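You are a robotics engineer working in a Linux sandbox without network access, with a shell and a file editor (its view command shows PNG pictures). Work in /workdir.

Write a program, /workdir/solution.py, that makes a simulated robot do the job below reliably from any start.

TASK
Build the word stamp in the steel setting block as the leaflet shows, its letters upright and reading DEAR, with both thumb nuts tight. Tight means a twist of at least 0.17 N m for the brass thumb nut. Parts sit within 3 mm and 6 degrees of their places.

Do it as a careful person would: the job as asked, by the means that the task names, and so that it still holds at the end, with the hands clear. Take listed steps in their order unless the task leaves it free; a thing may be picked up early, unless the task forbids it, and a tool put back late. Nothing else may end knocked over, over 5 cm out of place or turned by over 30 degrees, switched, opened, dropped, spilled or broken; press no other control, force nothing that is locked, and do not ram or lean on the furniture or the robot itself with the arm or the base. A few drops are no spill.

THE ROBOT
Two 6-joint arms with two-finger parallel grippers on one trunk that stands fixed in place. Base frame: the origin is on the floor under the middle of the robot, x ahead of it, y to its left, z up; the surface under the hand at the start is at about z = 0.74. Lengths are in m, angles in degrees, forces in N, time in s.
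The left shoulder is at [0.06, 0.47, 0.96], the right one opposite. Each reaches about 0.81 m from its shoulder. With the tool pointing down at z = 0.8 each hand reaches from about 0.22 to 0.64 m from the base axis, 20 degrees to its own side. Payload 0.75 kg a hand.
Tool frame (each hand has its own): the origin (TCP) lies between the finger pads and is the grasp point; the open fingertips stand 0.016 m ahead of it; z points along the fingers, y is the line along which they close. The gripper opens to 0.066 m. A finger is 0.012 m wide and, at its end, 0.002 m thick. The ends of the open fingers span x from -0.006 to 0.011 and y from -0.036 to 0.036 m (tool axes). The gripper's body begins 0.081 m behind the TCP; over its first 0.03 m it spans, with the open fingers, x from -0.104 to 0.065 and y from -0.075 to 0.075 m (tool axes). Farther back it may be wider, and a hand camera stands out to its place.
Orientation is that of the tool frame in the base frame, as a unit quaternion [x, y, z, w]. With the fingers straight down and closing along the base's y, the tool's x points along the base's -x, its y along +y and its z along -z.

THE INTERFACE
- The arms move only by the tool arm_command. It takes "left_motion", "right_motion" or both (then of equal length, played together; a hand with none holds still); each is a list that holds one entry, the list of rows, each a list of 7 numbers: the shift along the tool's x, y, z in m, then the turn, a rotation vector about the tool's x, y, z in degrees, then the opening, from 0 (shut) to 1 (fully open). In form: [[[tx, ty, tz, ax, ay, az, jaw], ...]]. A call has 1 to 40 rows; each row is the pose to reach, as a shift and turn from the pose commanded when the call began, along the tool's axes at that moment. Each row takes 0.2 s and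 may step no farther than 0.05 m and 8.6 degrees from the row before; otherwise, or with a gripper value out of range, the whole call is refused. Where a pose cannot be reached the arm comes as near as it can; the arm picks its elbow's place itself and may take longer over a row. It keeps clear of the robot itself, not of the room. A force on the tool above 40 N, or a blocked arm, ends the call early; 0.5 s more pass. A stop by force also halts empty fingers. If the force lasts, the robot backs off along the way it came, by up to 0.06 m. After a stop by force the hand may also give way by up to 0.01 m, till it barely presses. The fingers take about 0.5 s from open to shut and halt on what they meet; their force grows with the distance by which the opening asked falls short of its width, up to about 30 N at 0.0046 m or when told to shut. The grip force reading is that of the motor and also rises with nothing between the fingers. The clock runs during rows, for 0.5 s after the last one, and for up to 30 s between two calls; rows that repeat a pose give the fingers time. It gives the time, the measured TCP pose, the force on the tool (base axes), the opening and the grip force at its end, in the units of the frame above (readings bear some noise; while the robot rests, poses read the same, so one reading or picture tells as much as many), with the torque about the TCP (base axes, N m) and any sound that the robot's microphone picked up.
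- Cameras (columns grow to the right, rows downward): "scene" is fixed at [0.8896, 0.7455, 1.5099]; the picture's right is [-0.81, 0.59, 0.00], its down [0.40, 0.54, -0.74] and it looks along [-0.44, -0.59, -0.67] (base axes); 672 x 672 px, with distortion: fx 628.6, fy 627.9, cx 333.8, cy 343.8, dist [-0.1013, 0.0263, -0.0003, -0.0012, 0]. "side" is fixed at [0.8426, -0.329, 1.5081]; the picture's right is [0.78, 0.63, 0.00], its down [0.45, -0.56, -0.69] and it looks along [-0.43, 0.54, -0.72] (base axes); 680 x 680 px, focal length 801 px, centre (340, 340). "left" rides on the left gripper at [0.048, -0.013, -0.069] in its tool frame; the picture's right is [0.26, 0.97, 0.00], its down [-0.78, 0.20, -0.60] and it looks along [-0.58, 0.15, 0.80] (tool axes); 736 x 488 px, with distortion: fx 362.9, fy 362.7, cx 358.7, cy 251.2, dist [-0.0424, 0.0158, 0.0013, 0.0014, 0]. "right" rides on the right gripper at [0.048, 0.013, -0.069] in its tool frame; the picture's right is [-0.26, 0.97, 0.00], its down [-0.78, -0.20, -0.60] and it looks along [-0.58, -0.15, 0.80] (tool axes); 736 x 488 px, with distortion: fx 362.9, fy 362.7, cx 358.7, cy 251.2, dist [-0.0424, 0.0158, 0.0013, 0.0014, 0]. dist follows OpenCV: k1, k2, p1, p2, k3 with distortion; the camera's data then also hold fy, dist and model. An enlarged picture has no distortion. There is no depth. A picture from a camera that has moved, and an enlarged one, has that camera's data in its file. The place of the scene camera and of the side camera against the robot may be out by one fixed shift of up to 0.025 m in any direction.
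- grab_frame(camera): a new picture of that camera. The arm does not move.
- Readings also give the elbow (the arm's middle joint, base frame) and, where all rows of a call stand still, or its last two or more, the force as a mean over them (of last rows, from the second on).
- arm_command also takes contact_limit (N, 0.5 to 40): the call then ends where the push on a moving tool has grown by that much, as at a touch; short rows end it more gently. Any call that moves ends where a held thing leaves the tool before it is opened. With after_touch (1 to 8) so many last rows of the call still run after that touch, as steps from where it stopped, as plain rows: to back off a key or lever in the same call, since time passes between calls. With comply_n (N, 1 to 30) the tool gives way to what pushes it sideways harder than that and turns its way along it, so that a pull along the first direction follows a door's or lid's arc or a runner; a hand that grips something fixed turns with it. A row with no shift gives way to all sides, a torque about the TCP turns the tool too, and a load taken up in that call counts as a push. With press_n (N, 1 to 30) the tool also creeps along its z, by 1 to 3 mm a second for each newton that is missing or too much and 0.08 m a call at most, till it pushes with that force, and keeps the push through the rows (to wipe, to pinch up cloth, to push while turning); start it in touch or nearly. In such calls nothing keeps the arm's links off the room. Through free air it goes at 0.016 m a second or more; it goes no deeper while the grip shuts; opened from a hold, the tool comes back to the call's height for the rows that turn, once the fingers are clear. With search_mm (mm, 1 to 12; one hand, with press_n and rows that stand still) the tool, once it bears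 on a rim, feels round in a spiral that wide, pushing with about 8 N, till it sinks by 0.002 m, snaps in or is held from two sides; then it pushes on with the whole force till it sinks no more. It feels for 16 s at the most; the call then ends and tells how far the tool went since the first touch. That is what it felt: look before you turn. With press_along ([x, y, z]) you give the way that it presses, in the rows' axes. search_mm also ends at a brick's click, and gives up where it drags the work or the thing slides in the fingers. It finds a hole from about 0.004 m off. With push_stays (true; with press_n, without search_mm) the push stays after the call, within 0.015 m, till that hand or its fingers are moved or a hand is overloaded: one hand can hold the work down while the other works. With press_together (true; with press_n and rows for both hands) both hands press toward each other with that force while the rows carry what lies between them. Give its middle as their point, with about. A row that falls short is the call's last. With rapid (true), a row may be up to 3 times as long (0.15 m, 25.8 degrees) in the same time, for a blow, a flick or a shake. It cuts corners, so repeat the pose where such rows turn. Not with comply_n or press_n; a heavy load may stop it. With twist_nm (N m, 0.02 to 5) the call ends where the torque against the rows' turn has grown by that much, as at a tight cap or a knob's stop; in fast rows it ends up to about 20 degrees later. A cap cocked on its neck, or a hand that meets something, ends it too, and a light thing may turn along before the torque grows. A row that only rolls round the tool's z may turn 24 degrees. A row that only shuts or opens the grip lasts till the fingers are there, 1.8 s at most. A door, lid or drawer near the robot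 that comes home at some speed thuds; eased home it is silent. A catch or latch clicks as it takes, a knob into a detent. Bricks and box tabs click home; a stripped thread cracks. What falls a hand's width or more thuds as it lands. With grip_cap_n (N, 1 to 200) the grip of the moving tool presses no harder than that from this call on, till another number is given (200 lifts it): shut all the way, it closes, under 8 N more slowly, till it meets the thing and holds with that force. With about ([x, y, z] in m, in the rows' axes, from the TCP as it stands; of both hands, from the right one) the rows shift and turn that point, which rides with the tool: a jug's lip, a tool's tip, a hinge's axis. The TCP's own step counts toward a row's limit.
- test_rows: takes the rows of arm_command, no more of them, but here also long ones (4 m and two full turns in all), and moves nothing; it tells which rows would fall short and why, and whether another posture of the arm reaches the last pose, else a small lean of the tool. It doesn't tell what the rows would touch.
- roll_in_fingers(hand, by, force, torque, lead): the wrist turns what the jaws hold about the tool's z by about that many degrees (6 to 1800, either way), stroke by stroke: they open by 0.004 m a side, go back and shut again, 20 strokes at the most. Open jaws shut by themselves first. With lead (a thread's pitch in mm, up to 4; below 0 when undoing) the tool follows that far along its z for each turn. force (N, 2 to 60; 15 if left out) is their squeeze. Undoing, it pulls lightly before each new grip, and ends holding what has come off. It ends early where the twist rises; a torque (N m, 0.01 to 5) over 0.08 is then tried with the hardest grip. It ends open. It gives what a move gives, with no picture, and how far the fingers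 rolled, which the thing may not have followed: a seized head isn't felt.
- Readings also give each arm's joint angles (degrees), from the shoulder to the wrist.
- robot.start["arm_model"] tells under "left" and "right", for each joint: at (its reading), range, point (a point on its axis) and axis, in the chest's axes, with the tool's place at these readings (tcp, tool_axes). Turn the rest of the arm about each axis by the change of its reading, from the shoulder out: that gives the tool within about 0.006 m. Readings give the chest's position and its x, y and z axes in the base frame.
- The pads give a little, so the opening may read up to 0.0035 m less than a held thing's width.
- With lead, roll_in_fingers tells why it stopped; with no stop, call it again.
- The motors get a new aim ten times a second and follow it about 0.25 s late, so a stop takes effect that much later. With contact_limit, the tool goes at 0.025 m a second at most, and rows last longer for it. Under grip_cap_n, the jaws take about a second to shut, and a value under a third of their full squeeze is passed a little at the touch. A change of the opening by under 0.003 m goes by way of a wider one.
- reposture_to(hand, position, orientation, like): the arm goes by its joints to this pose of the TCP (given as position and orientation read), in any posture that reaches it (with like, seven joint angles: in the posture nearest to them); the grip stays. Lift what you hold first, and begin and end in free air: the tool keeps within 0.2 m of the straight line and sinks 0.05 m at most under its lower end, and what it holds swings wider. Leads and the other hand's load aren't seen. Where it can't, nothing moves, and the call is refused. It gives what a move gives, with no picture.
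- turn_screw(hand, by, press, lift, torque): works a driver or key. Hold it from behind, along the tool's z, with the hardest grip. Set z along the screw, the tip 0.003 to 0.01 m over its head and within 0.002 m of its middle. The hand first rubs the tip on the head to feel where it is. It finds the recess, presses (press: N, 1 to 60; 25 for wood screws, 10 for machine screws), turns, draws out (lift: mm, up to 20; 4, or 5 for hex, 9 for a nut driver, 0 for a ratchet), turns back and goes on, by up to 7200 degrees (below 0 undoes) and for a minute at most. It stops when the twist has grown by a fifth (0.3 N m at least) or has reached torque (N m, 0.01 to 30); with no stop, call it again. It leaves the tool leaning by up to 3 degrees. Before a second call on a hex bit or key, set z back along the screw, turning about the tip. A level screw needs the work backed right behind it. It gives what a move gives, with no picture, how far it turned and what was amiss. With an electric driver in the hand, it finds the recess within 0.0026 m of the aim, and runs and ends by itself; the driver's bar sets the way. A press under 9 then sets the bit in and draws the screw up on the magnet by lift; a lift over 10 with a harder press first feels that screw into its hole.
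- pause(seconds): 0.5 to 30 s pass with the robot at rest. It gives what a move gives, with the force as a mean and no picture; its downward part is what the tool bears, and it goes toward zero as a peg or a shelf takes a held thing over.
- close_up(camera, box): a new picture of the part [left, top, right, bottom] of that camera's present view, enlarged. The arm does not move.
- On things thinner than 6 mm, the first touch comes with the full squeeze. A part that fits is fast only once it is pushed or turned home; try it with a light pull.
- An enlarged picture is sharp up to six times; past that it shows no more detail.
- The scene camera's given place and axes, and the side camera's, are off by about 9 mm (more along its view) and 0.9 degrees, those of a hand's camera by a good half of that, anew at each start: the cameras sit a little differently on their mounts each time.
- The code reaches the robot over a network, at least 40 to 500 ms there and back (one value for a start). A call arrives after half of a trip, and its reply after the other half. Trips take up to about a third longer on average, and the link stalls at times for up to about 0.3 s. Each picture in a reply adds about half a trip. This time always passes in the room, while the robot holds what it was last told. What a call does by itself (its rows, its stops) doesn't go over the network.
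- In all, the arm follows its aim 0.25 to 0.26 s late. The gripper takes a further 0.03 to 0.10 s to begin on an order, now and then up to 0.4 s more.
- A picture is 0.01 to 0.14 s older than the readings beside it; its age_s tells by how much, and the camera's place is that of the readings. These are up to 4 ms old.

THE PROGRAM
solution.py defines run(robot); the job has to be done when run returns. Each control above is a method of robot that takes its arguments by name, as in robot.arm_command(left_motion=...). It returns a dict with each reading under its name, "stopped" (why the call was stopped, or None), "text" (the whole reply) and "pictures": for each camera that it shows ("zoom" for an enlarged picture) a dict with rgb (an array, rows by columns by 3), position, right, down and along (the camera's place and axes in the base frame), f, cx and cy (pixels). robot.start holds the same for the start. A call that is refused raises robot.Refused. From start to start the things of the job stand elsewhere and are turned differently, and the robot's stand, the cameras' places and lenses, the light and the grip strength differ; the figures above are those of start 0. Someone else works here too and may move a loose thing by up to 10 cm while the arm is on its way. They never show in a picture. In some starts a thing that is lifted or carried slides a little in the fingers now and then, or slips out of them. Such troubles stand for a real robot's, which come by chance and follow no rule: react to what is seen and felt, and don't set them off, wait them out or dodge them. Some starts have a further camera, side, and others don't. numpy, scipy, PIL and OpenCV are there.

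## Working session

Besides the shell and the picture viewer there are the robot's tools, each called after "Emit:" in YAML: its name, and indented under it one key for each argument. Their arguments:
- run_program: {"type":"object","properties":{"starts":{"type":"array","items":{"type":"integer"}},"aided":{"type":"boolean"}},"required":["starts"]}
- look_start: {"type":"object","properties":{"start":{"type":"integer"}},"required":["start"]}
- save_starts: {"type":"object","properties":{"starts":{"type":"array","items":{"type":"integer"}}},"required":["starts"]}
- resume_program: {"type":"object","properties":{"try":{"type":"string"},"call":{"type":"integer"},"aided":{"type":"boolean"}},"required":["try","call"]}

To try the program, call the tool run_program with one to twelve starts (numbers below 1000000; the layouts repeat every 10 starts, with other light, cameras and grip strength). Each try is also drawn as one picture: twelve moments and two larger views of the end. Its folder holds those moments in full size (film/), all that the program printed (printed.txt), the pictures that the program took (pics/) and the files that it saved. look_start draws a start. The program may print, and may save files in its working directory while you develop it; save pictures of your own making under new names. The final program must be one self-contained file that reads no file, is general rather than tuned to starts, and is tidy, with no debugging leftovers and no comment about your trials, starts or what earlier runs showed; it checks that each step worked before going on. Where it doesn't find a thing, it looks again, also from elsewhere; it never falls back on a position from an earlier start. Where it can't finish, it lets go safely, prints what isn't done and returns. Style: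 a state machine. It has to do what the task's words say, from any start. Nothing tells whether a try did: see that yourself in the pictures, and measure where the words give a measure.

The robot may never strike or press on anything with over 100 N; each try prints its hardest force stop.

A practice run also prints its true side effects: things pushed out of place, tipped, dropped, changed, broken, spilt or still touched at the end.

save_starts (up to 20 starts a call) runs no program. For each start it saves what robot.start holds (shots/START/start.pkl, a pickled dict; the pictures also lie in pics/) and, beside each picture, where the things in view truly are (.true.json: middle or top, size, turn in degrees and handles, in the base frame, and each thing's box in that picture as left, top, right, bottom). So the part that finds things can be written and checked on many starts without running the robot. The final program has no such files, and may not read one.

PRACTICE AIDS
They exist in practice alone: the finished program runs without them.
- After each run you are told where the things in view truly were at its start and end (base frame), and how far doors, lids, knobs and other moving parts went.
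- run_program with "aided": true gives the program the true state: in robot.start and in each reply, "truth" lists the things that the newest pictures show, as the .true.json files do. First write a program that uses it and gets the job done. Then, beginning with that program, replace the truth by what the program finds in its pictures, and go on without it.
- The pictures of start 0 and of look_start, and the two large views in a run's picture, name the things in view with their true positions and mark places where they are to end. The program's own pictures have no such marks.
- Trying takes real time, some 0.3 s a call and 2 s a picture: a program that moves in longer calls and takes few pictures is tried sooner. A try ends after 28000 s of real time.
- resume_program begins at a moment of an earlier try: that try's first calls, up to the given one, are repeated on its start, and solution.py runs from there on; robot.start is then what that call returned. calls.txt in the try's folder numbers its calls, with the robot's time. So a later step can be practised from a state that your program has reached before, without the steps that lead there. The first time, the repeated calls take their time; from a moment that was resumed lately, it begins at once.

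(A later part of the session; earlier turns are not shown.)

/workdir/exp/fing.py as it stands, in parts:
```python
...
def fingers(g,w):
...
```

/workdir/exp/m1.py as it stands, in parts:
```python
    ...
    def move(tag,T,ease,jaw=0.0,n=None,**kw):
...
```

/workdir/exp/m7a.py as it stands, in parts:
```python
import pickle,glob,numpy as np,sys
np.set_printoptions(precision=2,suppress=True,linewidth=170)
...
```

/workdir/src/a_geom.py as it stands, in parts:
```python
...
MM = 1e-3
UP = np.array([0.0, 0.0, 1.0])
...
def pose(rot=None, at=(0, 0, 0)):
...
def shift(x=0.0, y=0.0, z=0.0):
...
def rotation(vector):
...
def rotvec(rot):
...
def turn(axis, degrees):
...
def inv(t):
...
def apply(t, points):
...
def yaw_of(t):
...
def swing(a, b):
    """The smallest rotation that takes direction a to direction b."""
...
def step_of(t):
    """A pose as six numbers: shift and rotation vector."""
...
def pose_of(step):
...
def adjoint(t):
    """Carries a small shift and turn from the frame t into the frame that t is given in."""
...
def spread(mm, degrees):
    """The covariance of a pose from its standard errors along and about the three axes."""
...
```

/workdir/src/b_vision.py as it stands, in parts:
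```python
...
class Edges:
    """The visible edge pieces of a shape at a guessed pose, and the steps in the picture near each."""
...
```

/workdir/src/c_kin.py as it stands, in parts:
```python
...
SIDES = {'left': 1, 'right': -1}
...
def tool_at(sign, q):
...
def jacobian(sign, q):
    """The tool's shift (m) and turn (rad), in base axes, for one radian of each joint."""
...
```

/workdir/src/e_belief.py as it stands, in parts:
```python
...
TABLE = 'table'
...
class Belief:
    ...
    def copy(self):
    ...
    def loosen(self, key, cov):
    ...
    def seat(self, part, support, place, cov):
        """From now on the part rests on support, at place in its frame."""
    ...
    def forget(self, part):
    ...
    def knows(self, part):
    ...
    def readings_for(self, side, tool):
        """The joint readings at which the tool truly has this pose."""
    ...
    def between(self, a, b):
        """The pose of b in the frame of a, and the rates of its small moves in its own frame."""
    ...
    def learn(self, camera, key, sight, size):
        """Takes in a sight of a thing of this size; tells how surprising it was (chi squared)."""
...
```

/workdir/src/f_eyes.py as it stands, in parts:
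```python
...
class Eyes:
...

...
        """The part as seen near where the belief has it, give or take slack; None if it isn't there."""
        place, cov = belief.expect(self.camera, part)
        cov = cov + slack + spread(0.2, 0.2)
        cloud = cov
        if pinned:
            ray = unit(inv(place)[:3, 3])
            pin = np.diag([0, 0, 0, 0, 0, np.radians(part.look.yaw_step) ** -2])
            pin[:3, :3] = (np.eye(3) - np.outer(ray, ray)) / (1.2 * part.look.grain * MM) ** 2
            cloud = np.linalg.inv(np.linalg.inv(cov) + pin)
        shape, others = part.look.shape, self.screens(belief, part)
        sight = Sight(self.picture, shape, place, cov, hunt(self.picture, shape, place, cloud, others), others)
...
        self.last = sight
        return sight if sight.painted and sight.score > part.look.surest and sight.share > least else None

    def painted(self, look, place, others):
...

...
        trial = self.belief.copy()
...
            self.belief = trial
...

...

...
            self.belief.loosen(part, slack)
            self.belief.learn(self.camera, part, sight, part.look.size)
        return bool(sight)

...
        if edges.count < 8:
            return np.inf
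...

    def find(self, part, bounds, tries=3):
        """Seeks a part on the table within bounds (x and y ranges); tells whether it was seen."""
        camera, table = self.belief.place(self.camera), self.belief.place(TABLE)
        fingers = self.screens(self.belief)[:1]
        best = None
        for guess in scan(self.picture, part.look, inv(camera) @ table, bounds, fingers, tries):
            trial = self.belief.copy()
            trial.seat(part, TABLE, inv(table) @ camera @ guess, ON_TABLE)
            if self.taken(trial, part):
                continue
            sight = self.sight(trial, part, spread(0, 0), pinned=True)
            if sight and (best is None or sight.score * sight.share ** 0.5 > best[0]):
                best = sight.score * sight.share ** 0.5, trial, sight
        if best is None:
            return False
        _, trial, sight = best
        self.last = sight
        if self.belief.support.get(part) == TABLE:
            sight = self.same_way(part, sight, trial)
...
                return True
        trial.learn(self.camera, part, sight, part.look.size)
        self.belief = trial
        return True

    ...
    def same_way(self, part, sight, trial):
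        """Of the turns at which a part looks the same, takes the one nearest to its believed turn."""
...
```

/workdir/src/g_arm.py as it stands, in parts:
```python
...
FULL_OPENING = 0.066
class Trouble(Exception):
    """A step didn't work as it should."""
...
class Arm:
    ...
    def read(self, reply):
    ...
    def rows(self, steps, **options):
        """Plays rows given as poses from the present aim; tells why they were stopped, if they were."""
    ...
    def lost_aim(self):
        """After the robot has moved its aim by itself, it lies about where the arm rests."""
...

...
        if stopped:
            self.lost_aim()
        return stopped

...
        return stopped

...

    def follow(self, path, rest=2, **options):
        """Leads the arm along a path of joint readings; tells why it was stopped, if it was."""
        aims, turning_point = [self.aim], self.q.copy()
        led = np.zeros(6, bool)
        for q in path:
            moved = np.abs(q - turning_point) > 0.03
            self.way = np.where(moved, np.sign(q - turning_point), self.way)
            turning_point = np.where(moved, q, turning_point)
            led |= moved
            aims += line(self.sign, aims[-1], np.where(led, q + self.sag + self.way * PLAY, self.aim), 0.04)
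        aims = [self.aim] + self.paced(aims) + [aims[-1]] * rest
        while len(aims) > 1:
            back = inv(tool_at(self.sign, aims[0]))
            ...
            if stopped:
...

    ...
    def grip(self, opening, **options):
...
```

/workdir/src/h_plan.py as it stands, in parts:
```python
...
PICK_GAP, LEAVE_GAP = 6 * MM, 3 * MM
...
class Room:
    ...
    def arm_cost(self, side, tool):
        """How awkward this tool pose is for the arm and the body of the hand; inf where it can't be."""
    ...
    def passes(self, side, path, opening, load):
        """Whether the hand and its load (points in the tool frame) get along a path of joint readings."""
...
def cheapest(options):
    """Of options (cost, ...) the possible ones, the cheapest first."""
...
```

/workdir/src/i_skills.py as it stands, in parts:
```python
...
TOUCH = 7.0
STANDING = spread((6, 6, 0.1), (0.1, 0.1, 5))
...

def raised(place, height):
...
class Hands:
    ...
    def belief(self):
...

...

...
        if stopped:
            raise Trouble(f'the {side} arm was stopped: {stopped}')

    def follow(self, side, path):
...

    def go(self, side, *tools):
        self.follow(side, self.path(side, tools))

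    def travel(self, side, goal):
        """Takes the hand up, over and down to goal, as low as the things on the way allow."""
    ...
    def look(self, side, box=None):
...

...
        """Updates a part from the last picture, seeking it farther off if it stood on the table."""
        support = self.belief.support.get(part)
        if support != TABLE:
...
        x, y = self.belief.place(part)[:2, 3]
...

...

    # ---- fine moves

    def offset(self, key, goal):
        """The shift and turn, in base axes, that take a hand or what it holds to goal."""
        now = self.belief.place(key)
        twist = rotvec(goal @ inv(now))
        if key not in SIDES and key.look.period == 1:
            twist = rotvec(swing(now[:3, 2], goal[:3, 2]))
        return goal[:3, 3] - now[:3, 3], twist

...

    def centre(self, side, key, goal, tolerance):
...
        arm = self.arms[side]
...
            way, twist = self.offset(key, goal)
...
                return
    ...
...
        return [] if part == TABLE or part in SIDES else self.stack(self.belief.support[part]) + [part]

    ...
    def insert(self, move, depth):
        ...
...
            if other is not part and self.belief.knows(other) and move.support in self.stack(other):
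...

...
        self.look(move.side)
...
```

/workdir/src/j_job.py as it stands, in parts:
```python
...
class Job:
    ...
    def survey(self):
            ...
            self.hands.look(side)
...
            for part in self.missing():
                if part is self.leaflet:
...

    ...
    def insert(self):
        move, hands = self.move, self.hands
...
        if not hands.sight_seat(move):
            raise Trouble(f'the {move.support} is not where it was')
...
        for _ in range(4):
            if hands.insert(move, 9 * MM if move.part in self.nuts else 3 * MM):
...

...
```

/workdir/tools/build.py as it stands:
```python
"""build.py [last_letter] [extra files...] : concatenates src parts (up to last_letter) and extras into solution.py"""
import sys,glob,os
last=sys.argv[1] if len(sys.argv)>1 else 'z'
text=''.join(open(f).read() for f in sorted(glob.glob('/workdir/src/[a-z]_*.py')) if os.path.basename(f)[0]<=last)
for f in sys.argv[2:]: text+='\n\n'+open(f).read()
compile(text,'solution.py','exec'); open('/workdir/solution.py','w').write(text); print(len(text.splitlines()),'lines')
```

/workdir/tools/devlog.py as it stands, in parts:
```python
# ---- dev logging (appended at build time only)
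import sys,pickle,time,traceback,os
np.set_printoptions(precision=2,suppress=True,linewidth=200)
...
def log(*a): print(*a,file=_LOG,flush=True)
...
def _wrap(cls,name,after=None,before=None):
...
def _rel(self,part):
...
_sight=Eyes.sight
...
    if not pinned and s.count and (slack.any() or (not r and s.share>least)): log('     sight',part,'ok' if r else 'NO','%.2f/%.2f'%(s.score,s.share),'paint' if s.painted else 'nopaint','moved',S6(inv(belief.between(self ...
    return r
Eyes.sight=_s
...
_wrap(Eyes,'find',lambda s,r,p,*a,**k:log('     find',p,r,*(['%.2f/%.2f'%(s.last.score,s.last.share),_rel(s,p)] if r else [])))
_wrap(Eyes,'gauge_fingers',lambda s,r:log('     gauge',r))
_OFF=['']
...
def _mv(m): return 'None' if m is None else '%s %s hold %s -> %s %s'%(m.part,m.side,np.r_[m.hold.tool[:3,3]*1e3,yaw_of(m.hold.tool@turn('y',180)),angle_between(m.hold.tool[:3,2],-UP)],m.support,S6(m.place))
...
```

```bash
cd /workdir
python - <<'EOF'
p='/workdir/src/g_arm.py'; s=open(p).read()
a=s.index('    def nudge(self'); b=s.index('    def follow(')
s=s[:a]+'''    def visit(self, aims):
        """Plays one row for each of these nearby aims; tells why it was stopped, if it was."""
        back = inv(tool_at(self.sign, self.aim))
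        before, stopped = self.q, self.rows([step_of(back @ tool_at(self.sign, aim)) for aim in aims])
        self.aim = aims[-1]
        self.way = np.where(np.abs(self.q - before) > 0.15, np.sign(self.q - before), self.way)
        if stopped:
            self.lost_aim()
        return stopped

    def trim(self, change):
        """Turns the wrist's three joints a little. They stick in small moves, so they are shaken loose first."""
        wanted, aim = self.q[3:] + change, self.aim.copy()
        moved = np.abs(change) > (0.07, 0.07, 0.25)
        aim[3:] = np.where(moved, wanted, self.q[3:]) + self.sag[3:]
        shaken = aim - np.r_[0, 0, 0, 0.8 * moved]
        stopped = self.visit([shaken, shaken, aim, aim])
        self.sag[3:] += 0.5 * moved * np.clip(wanted - self.q[3:], -0.5, 0.5)
        return stopped

    def sink(self, drop, straight):
        """Lowers the aim by the shoulder alone, or straight down with the wrist's help."""
        rates, change = jacobian(self.sign, self.q), np.zeros(6)
        joints, axes = ([1, 3, 4], [0, 1, 2]) if straight else ([1], [2])
        change[joints] = np.degrees(np.linalg.solve(rates[axes][:, joints], -drop * UP[axes]))
        return self.visit([self.aim + change * share for share in (0.5, 1, 1, 1)])

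'''+s[b:]
open(p,'w').write(s)

p='/workdir/src/f_eyes.py'; s=open(p).read()
s=s.replace('''    def sight(self, belief, part, slack, pinned=False):''','''    def sight(self, belief, part, slack, pinned=False, least=0.3):''')
s=s.replace('''        sight.painted = sight.score > 0 and self.painted(part.look, sight.place, others)
''','''        sight.painted = sight.score > 0 and (least < 0.1 or self.painted(part.look, sight.place, others))
''').replace("sight.share > 0.3 else None","sight.share > least else None")
s=s.replace('''    def track(self, part, slack=spread(0, 0)):
        """Updates a part that should be about where it is believed to be; tells whether it was seen."""
        sight = self.sight(self.belief, part, slack)
        if sight:
            self.take(part, sight, slack)
        return bool(sight)

    def take(self, part, sight, slack):
        trial = self.belief.copy()
        if trial.learn(self.camera, part, sight, part.look.size) < 20:
            self.belief = trial
        else:
            self.belief.loosen(part, slack)
            self.belief.learn(self.camera, part, sight, part.look.size)
''','''    def agrees(self, part, sight):
        """Takes in a sight if it suits the belief; tells whether it did."""
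        trial = self.belief.copy()
        self.surprise = trial.learn(self.camera, part, sight, part.look.size)
        if self.surprise < 20:
            self.belief = trial
        return self.surprise < 20

    def confirm(self, part, least=0.3):
        """Whether the part shows where it is believed to be, which sharpens the belief."""
        sight = self.sight(self.belief, part, spread(0, 0), least=least)
        return bool(sight) and self.agrees(part, sight)

    def track(self, part, slack, least=0.3):
        """Updates a part that may have moved by about slack; tells whether it was seen."""
        sight = self.sight(self.belief, part, slack, least=least)
        if sight and not self.agrees(part, sight):
            self.belief.loosen(part, slack)
            self.belief.learn(self.camera, part, sight, part.look.size)
        return bool(sight)

    def doubt(self, part, side, tool):
        """How roughly (m) one picture from this tool pose would place a part that stands level."""
        back = inv(tool @ self.belief.between(side, (side, 'mount'))[0])
        bodies = [(self.fingers.solids, back @ tool, 2 * MM)]
        for other in self.parts:
            if other is not part and self.belief.knows(other):
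                held = self.belief.support[other] == side
                place = tool @ self.belief.between(side, other)[0] if held else self.belief.place(other)
                bodies.append((other.look.shape.solids, back @ place, 2 * MM))
        place = back @ self.belief.place(part)
        edges = Edges(self.picture, part.look.shape, place, bodies, 1)
        if edges.count < 8:
            return np.inf
        rates = edges.rates(place)[0][:, [0, 1, 5]] / (1, 1, 0.06)
        return np.sqrt(np.trace(np.linalg.inv(rates.T @ rates + np.eye(3))))
''')
s=s.replace('''            sight = self.same_way(part, sight, trial)
            unmoved = self.belief.copy()
            if unmoved.learn(self.camera, part, sight, part.look.size) < 20:
                self.belief = unmoved
                return True
''','''            sight = self.same_way(part, sight, trial)
            if self.agrees(part, sight):
                return True
''')
open(p,'w').write(s)

p='/workdir/src/i_skills.py'; s=open(p).read()
a=s.index('    def track(self, part):')
s=s[:a]+'''    def track(self, part, least=0.3):
        """Updates a part from the last picture, seeking it farther off if it stood on the table."""
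        support = self.belief.support.get(part)
        if support != TABLE:
            return self.eyes.track(part, IN_FINGERS if support in SIDES else IN_SEAT, least)
        x, y = self.belief.place(part)[:2, 3]
        return (self.eyes.track(part, STANDING, least)
                or self.eyes.find(part, ((x - 0.12, x + 0.12), (y - 0.12, y + 0.12))))

    def confirm_all(self, but=()):
        """Sharpens the belief on all the resting parts that show where they should."""
        for part in self.parts[:-1]:
            if part not in but and self.belief.knows(part) and self.belief.support[part] not in SIDES:
                self.eyes.confirm(part)

    # ---- fine moves

    def offset(self, key, goal):
        """The shift and turn, in base axes, that take a hand or what it holds to goal."""
        now = self.belief.place(key)
        twist = rotvec(goal @ inv(now))
        if key not in SIDES and key.look.period == 1:
            twist = rotvec(swing(now[:3, 2], goal[:3, 2]))
        return goal[:3, 3] - now[:3, 3], twist

    def tool_for(self, side, key, goal):
        """The tool pose that brings key, the hand or what it holds, to goal."""
        point, twist = self.belief.place(key)[:3, 3], self.offset(key, goal)[1]
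        return pose(rotation(twist), goal[:3, 3]) @ shift(*-point) @ self.belief.place(side)

    def centre(self, side, key, goal, tolerance):
        """Trims the wrist till key will pass through goal when the shoulder alone lowers the arm."""
        arm = self.arms[side]
        for _ in range(6):
            way, twist = self.offset(key, goal)
            rates = jacobian(arm.sign, arm.q)
            rates[:3] += np.cross(rates[3:].T, self.belief.between(side, key)[0][:3, 3] @ arm.tool[:3, :3].T).T
            change = np.linalg.solve(rates[[0, 1, 2, 5]][:, [1, 3, 4, 5]], np.r_[way, twist[2]])[1:]
            self.miss = rates[:2, 3:] @ change
            if np.linalg.norm(self.miss) < tolerance and abs(np.degrees(change[2])) < 0.45 or way[2] > -0.5 * MM:
                return
            self.check(side, arm.trim(np.clip(np.degrees(change), -4, 4)))

    def lower(self, side, key, goal, straight_from, beyond=0.0):
        """Lowers key to goal, or beyond it, till it meets something; tells how far over goal it ends."""
        for _ in range(30):
            height = -self.offset(key, goal)[0][2]
            if height + beyond < 0.8 * MM or self.arms[side].push > TOUCH:
                break
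            straight = height < straight_from
            self.check(side, self.arms[side].sink(min(height + beyond, (3.0 if straight else 1.8) * MM), straight))
        return height

    # ---- pick and place

    def sight_for_pick(self, move):
        """Looks at the part to be picked; tells whether it still is about where the move was planned for."""
        before = self.belief.place(move.part)
        self.look(move.side)
        self.confirm_all(but=[move.part])
        if not self.track(move.part):
            self.belief.forget(move.part)
            raise Trouble(f'the {move.part} is not where it was')
        moved = step_of(inv(before) @ self.belief.place(move.part))
        return np.linalg.norm(moved[:3]) < 0.012 and np.degrees(np.linalg.norm(moved[3:])) < 12

    def grasp(self, move):
        """Closes the hand on the part where it stands; False if it has moved so that a new plan is needed."""
        part, side, hold, arm = move.part, move.side, move.hold, self.arms[move.side]
        arm.jaw = FULL_OPENING
        self.travel(side, raised(self.belief.place(part) @ hold.tool, 0.06))
        if not self.sight_for_pick(move):
            return False
        arm.jaw = min(hold.width + 2 * PICK_GAP, FULL_OPENING)
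        self.go(side, *(raised(self.belief.place(part) @ hold.tool, height) for height in (0.045, 0.02)))
        if not self.sight_for_pick(move):
            return False
        goal = self.belief.place(part) @ hold.tool
        self.go(side, raised(goal, 0.006))
        self.centre(side, side, goal, 0.9 * MM)
        if self.lower(side, side, goal, 0) > 4 * MM:
            raise Trouble(f'the fingers met something on their way down to the {part}')
        arm.grip(0)
        if not -4.5 * MM < arm.opening - hold.width < 2 * MM:
            raise Trouble(f'the fingers closed to {arm.opening / MM:.1f} mm on the {part}')
        slid = step_of(self.belief.between(side, part)[0] @ hold.tool) * (1, 0, 1, 0, 1, 0)
        place = pose_of(slid) @ inv(hold.tool)
        carry = adjoint(inv(place))
        self.belief.seat(part, side, place, carry @ spread((0.8, 0.4, 0.8), (1, 1, 0.8)) @ carry.T)
        return True

    def check_held(self, move):
        if self.arms[move.side].opening < move.hold.width - 6 * MM:
            raise Trouble(f'the {move.part} has left the fingers')

    def over_goal(self, move, height):
        """The tool pose at which the held part is this high over its goal."""
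        return self.tool_for(move.side, move.part, raised(self.goal(move), height))

    def goal(self, move):
        return self.belief.place(move.support) @ move.place

    def release(self, move, cov):
        """Opens the fingers, leaves the part on its support and lifts the hand clear of it."""
        side, arm = move.side, self.arms[move.side]
        place = self.belief.between(move.support, move.part)[0]
        level = pose(turn('z', yaw_of(place))[:3, :3], (*place[:2, 3], move.place[2, 3]))
        arm.grip(min(move.hold.width + 2 * LEAVE_GAP, FULL_OPENING))
        self.belief.seat(move.part, move.support, level, cov)
        self.go(side, raised(self.belief.place(side), 0.05))
        arm.grip(FULL_OPENING)

    def set_down(self, move):
        self.travel(move.side, self.over_goal(move, 0.025))
        self.check_held(move)
        self.look(move.side)
        self.confirm_all()
        self.track(move.part)
        self.go(move.side, self.over_goal(move, 0.004))
        self.lower(move.side, move.part, self.goal(move), np.inf, beyond=4 * MM)
        self.release(move, spread((2, 2, 0.1), (0.1, 0.1, 3)))

    def stack(self, part):
        """The part and all that it rests on, from the table up."""
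        return [] if part == TABLE else self.stack(self.belief.support[part]) + [part]

    def vantage(self, move):
        """A tool pose near the goal from which the held part hides least of what it goes into."""
        over, room, arm = self.over_goal(move, move.part.mouth + 0.027), self.room(), self.arms[move.side]
        load = apply(self.belief.between(move.side, move.part)[0], move.part.look.corners)
        options = [(0.5, over)]
        for x, y in itertools.product((0, -0.03, 0.03, 0.06), (0, -0.03, 0.03, -0.055, 0.055)):
            way = over[:3, :2] @ (x, y)
            tool = shift(*way[:2]) @ over
            if room.arm_cost(move.side, tool) < 3 and (x == y == 0 or room.passes(
                    move.side, [self.belief.readings_for(move.side, tool)], arm.opening, load)):
                options.append((self.eyes.doubt(move.support, move.side, tool) + 0.002 * np.hypot(x, y), tool))
        return cheapest(options)[0][1]

    def sight_seat(self, move):
        """Looks at the held part and at what it goes into; tells whether that showed."""
        self.check_held(move)
        self.look(move.side)
        self.track(move.part)
        stack = self.stack(move.support)
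        self.confirm_all(but=stack)
        return any([self.track(part, least=0.15) for part in stack])

    def insert(self, move, depth):
        """Lowers the held part into its seat; tells whether it got to within depth of it."""
        part, side = move.part, move.side
        self.go(side, self.over_goal(move, part.mouth + 0.022), self.over_goal(move, part.mouth + 0.007))
        self.check_held(move)
        self.look(side)
        self.track(part)
        for other in self.parts:
            if other is not part and self.belief.knows(other) and move.support in self.stack(other) + [None]:
                self.eyes.confirm(other, least=0.04)
        self.centre(side, part, raised(self.goal(move), part.mouth), 0.5 * MM)
        return self.lower(side, part, self.goal(move), part.mouth - 2 * MM, beyond=3 * MM) < depth

    def sight_seated(self, move):
        self.look(move.side)
        for part in self.stack(move.part):
            self.track(part)
'''
s=s.replace('''    def follow(self, side, path):
        stopped = self.arms[side].follow(path)
        if stopped:
            raise Trouble(f'the {side} arm was stopped: {stopped}')
''','''    @staticmethod
    def check(side, stopped):
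        if stopped:
            raise Trouble(f'the {side} arm was stopped: {stopped}')

    def follow(self, side, path):
        self.check(side, self.arms[side].follow(path))
''')
s=s.replace("IN_FINGERS = spread(2, 5)","IN_FINGERS, IN_SEAT = spread(2, 5), spread(1.5, 3)")
s=s.replace("return [] if part == TABLE else self.stack","return [] if part == TABLE or part in SIDES else self.stack")
s=s.replace("move.support in self.stack(other) + [None]","move.support in self.stack(other)")
open(p,'w').write(s)

p='/workdir/src/j_job.py'; s=open(p).read()
s=s.replace('''            for part in self.parts:
                if self.belief.knows(part):
                    self.eyes.track(part)
''','''            self.hands.confirm_all()
''')
s=s.replace('''        hands.carry(move, move.part.mouth + 0.025)
        if not hands.sight_seat(move):
            raise Trouble(f'the {move.support} is not where it was')
''','''        hands.travel(move.side, hands.vantage(move))
        if not hands.sight_seat(move):
            raise Trouble(f'the {move.support} is not where it was')
        hands.travel(move.side, hands.over_goal(move, move.part.mouth + 0.025))
''').replace("sight_seat_only","sight_seated")
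open(p,'w').write(s)

p='/workdir/tools/devlog.py'; s=open(p).read()
s=s.replace('''def _s(self,belief,part,slack,pinned=False):
    r=_sight(self,belief,part,slack,pinned); s=self.last''','''def _s(self,belief,part,slack,pinned=False,least=.3):
    r=_sight(self,belief,part,slack,pinned,least); s=self.last''')
s=s.replace("if not pinned and s.count: log(","if not pinned and s.count and (slack.any() or (not r and s.share>least)): log(")
s=s.replace('''_wrap(Eyes,'take',lambda s,r,p,*a:log('      ->',p,'on',_rel(s,p)))''','''_wrap(Eyes,'track',lambda s,r,p,*a,**k:r and log('      ->',p,'on',_rel(s,p),'chi %.0f'%s.surprise))
_wrap(Eyes,'agrees',lambda s,r,p,*a:r or log('      surprise',p,'%.0f'%s.surprise))
_wrap(Hands,'centre',lambda s,r,*a:log('      centred',s.miss*1e3))
_wrap(Arm,'trim',None,lambda s,c:log('      trim',c))''')
s=s.replace("_wrap(Hands,'offset',lambda s,r,key,goal:log('      off',key,r[0]*1e3,np.degrees(r[1])))","""_OFF=['']
_wrap(Hands,'offset',lambda s,r,key,goal:log('      off',key,r[0]*1e3,np.degrees(r[1])) if sys._getframe(2).f_code.co_name in('lower','centre') else None)""").replace("import pickle,","import sys,pickle,")
open(p,'w').write(s)
EOF
python tools/build.py z tools/devlog.py
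```

```text
1695 lines
```

Emit:
run_program:
  starts: [49]

```text
start 49: the program ran to its end; ended at 53 s after 18 calls; force stops 0; side effects: none; picture: runs/019_start49/film.png
truly, at the start (base frame, m): steel setting block middle [0.455, 0.17, 0.748], turned -90.0 degrees; letter frame middle [0.369, 0.102, 0.765], turned -89.0 degrees; letter block middle [0.516, 0.213, 0.756], turned -138.0 degrees; letter block middle [0.376, 0.332, 0.756], turned 151.0 degrees; letter block middle [0.418, 0.019, 0.756], turned -170.0 degrees; letter block middle [0.492, 0.293, 0.756], turned 28.0 degrees; red stamp handle middle [0.307, 0.214, 0.768], turned -98.0 degrees; brass thumb nut middle [0.383, -0.03, 0.747], turned 19.0 degrees; brass thumb nut middle [0.489, 0.012, 0.747], turned -103.0 degrees; white end cap middle [0.315, -0.115, 0.75], turned 90.0 degrees; teal cipher disc middle [0.39, -0.105, 0.746], turned 12.0 degrees; yellow cipher disc middle [0.47, -0.105, 0.746], turned 137.0 degrees; red cipher disc middle [0.39, -0.185, 0.746], turned -176.0 degrees; steel knurled nut middle [0.312, -0.19, 0.747], turned 90.0 degrees; purple cipher disc middle [0.47, -0.185, 0.746], turned -82.0 degrees; pencil middle [0.621, 0.06, 0.827], turned 91.0 degrees
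truly, at the end (base frame, m): steel setting block middle [0.455, 0.17, 0.748], turned -90.0 degrees; letter frame middle [0.365, 0.104, 0.765], turned -103.0 degrees; letter block middle [0.516, 0.213, 0.756], turned -138.0 degrees; letter block middle [0.376, 0.332, 0.756], turned 151.0 degrees; letter block middle [0.418, 0.019, 0.756], turned -170.0 degrees; letter block middle [0.492, 0.293, 0.756], turned 28.0 degrees; red stamp handle middle [0.307, 0.214, 0.768], turned -98.0 degrees; brass thumb nut middle [0.383, -0.03, 0.747], turned 19.0 degrees; brass thumb nut middle [0.489, 0.012, 0.747], turned -103.0 degrees; teal cipher disc middle [0.39, -0.105, 0.746], turned 12.0 degrees; white end cap middle [0.315, -0.115, 0.75], turned 90.0 degrees; yellow cipher disc middle [0.47, -0.105, 0.746], turned 137.0 degrees; tape spool middle [0.617, 0.161, 0.784], turned 160.0 degrees; tape roll middle [0.621, 0.16, 0.783], turned 160.0 degrees; tape dispenser middle [0.618, 0.161, 0.768], turned 160.0 degrees; colored pencil middle [0.621, 0.077, 0.827], turned 89.0 degrees
insert: the left arm was stopped: stopped in row 12 (left hand): the held thing left the tool; the commanded pose is now the measured one
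```

```bash
cd /workdir; ls; wc -l src/*.py tools/*.py
```

```text
exp
pics
runs
shots
solution.py
src
start0
tools
view
  179 src/a_geom.py
  225 src/b_vision.py
   51 src/c_kin.py
  179 src/d_parts.py
  135 src/e_belief.py
  152 src/f_eyes.py
  141 src/g_arm.py
  159 src/h_plan.py
  268 src/i_skills.py
  130 src/j_job.py
    6 tools/build.py
   58 tools/dev.py
   74 tools/devlog.py
   12 tools/mont.py
    6 tools/pk.py
   11 tools/plot.py
 1786 total
```

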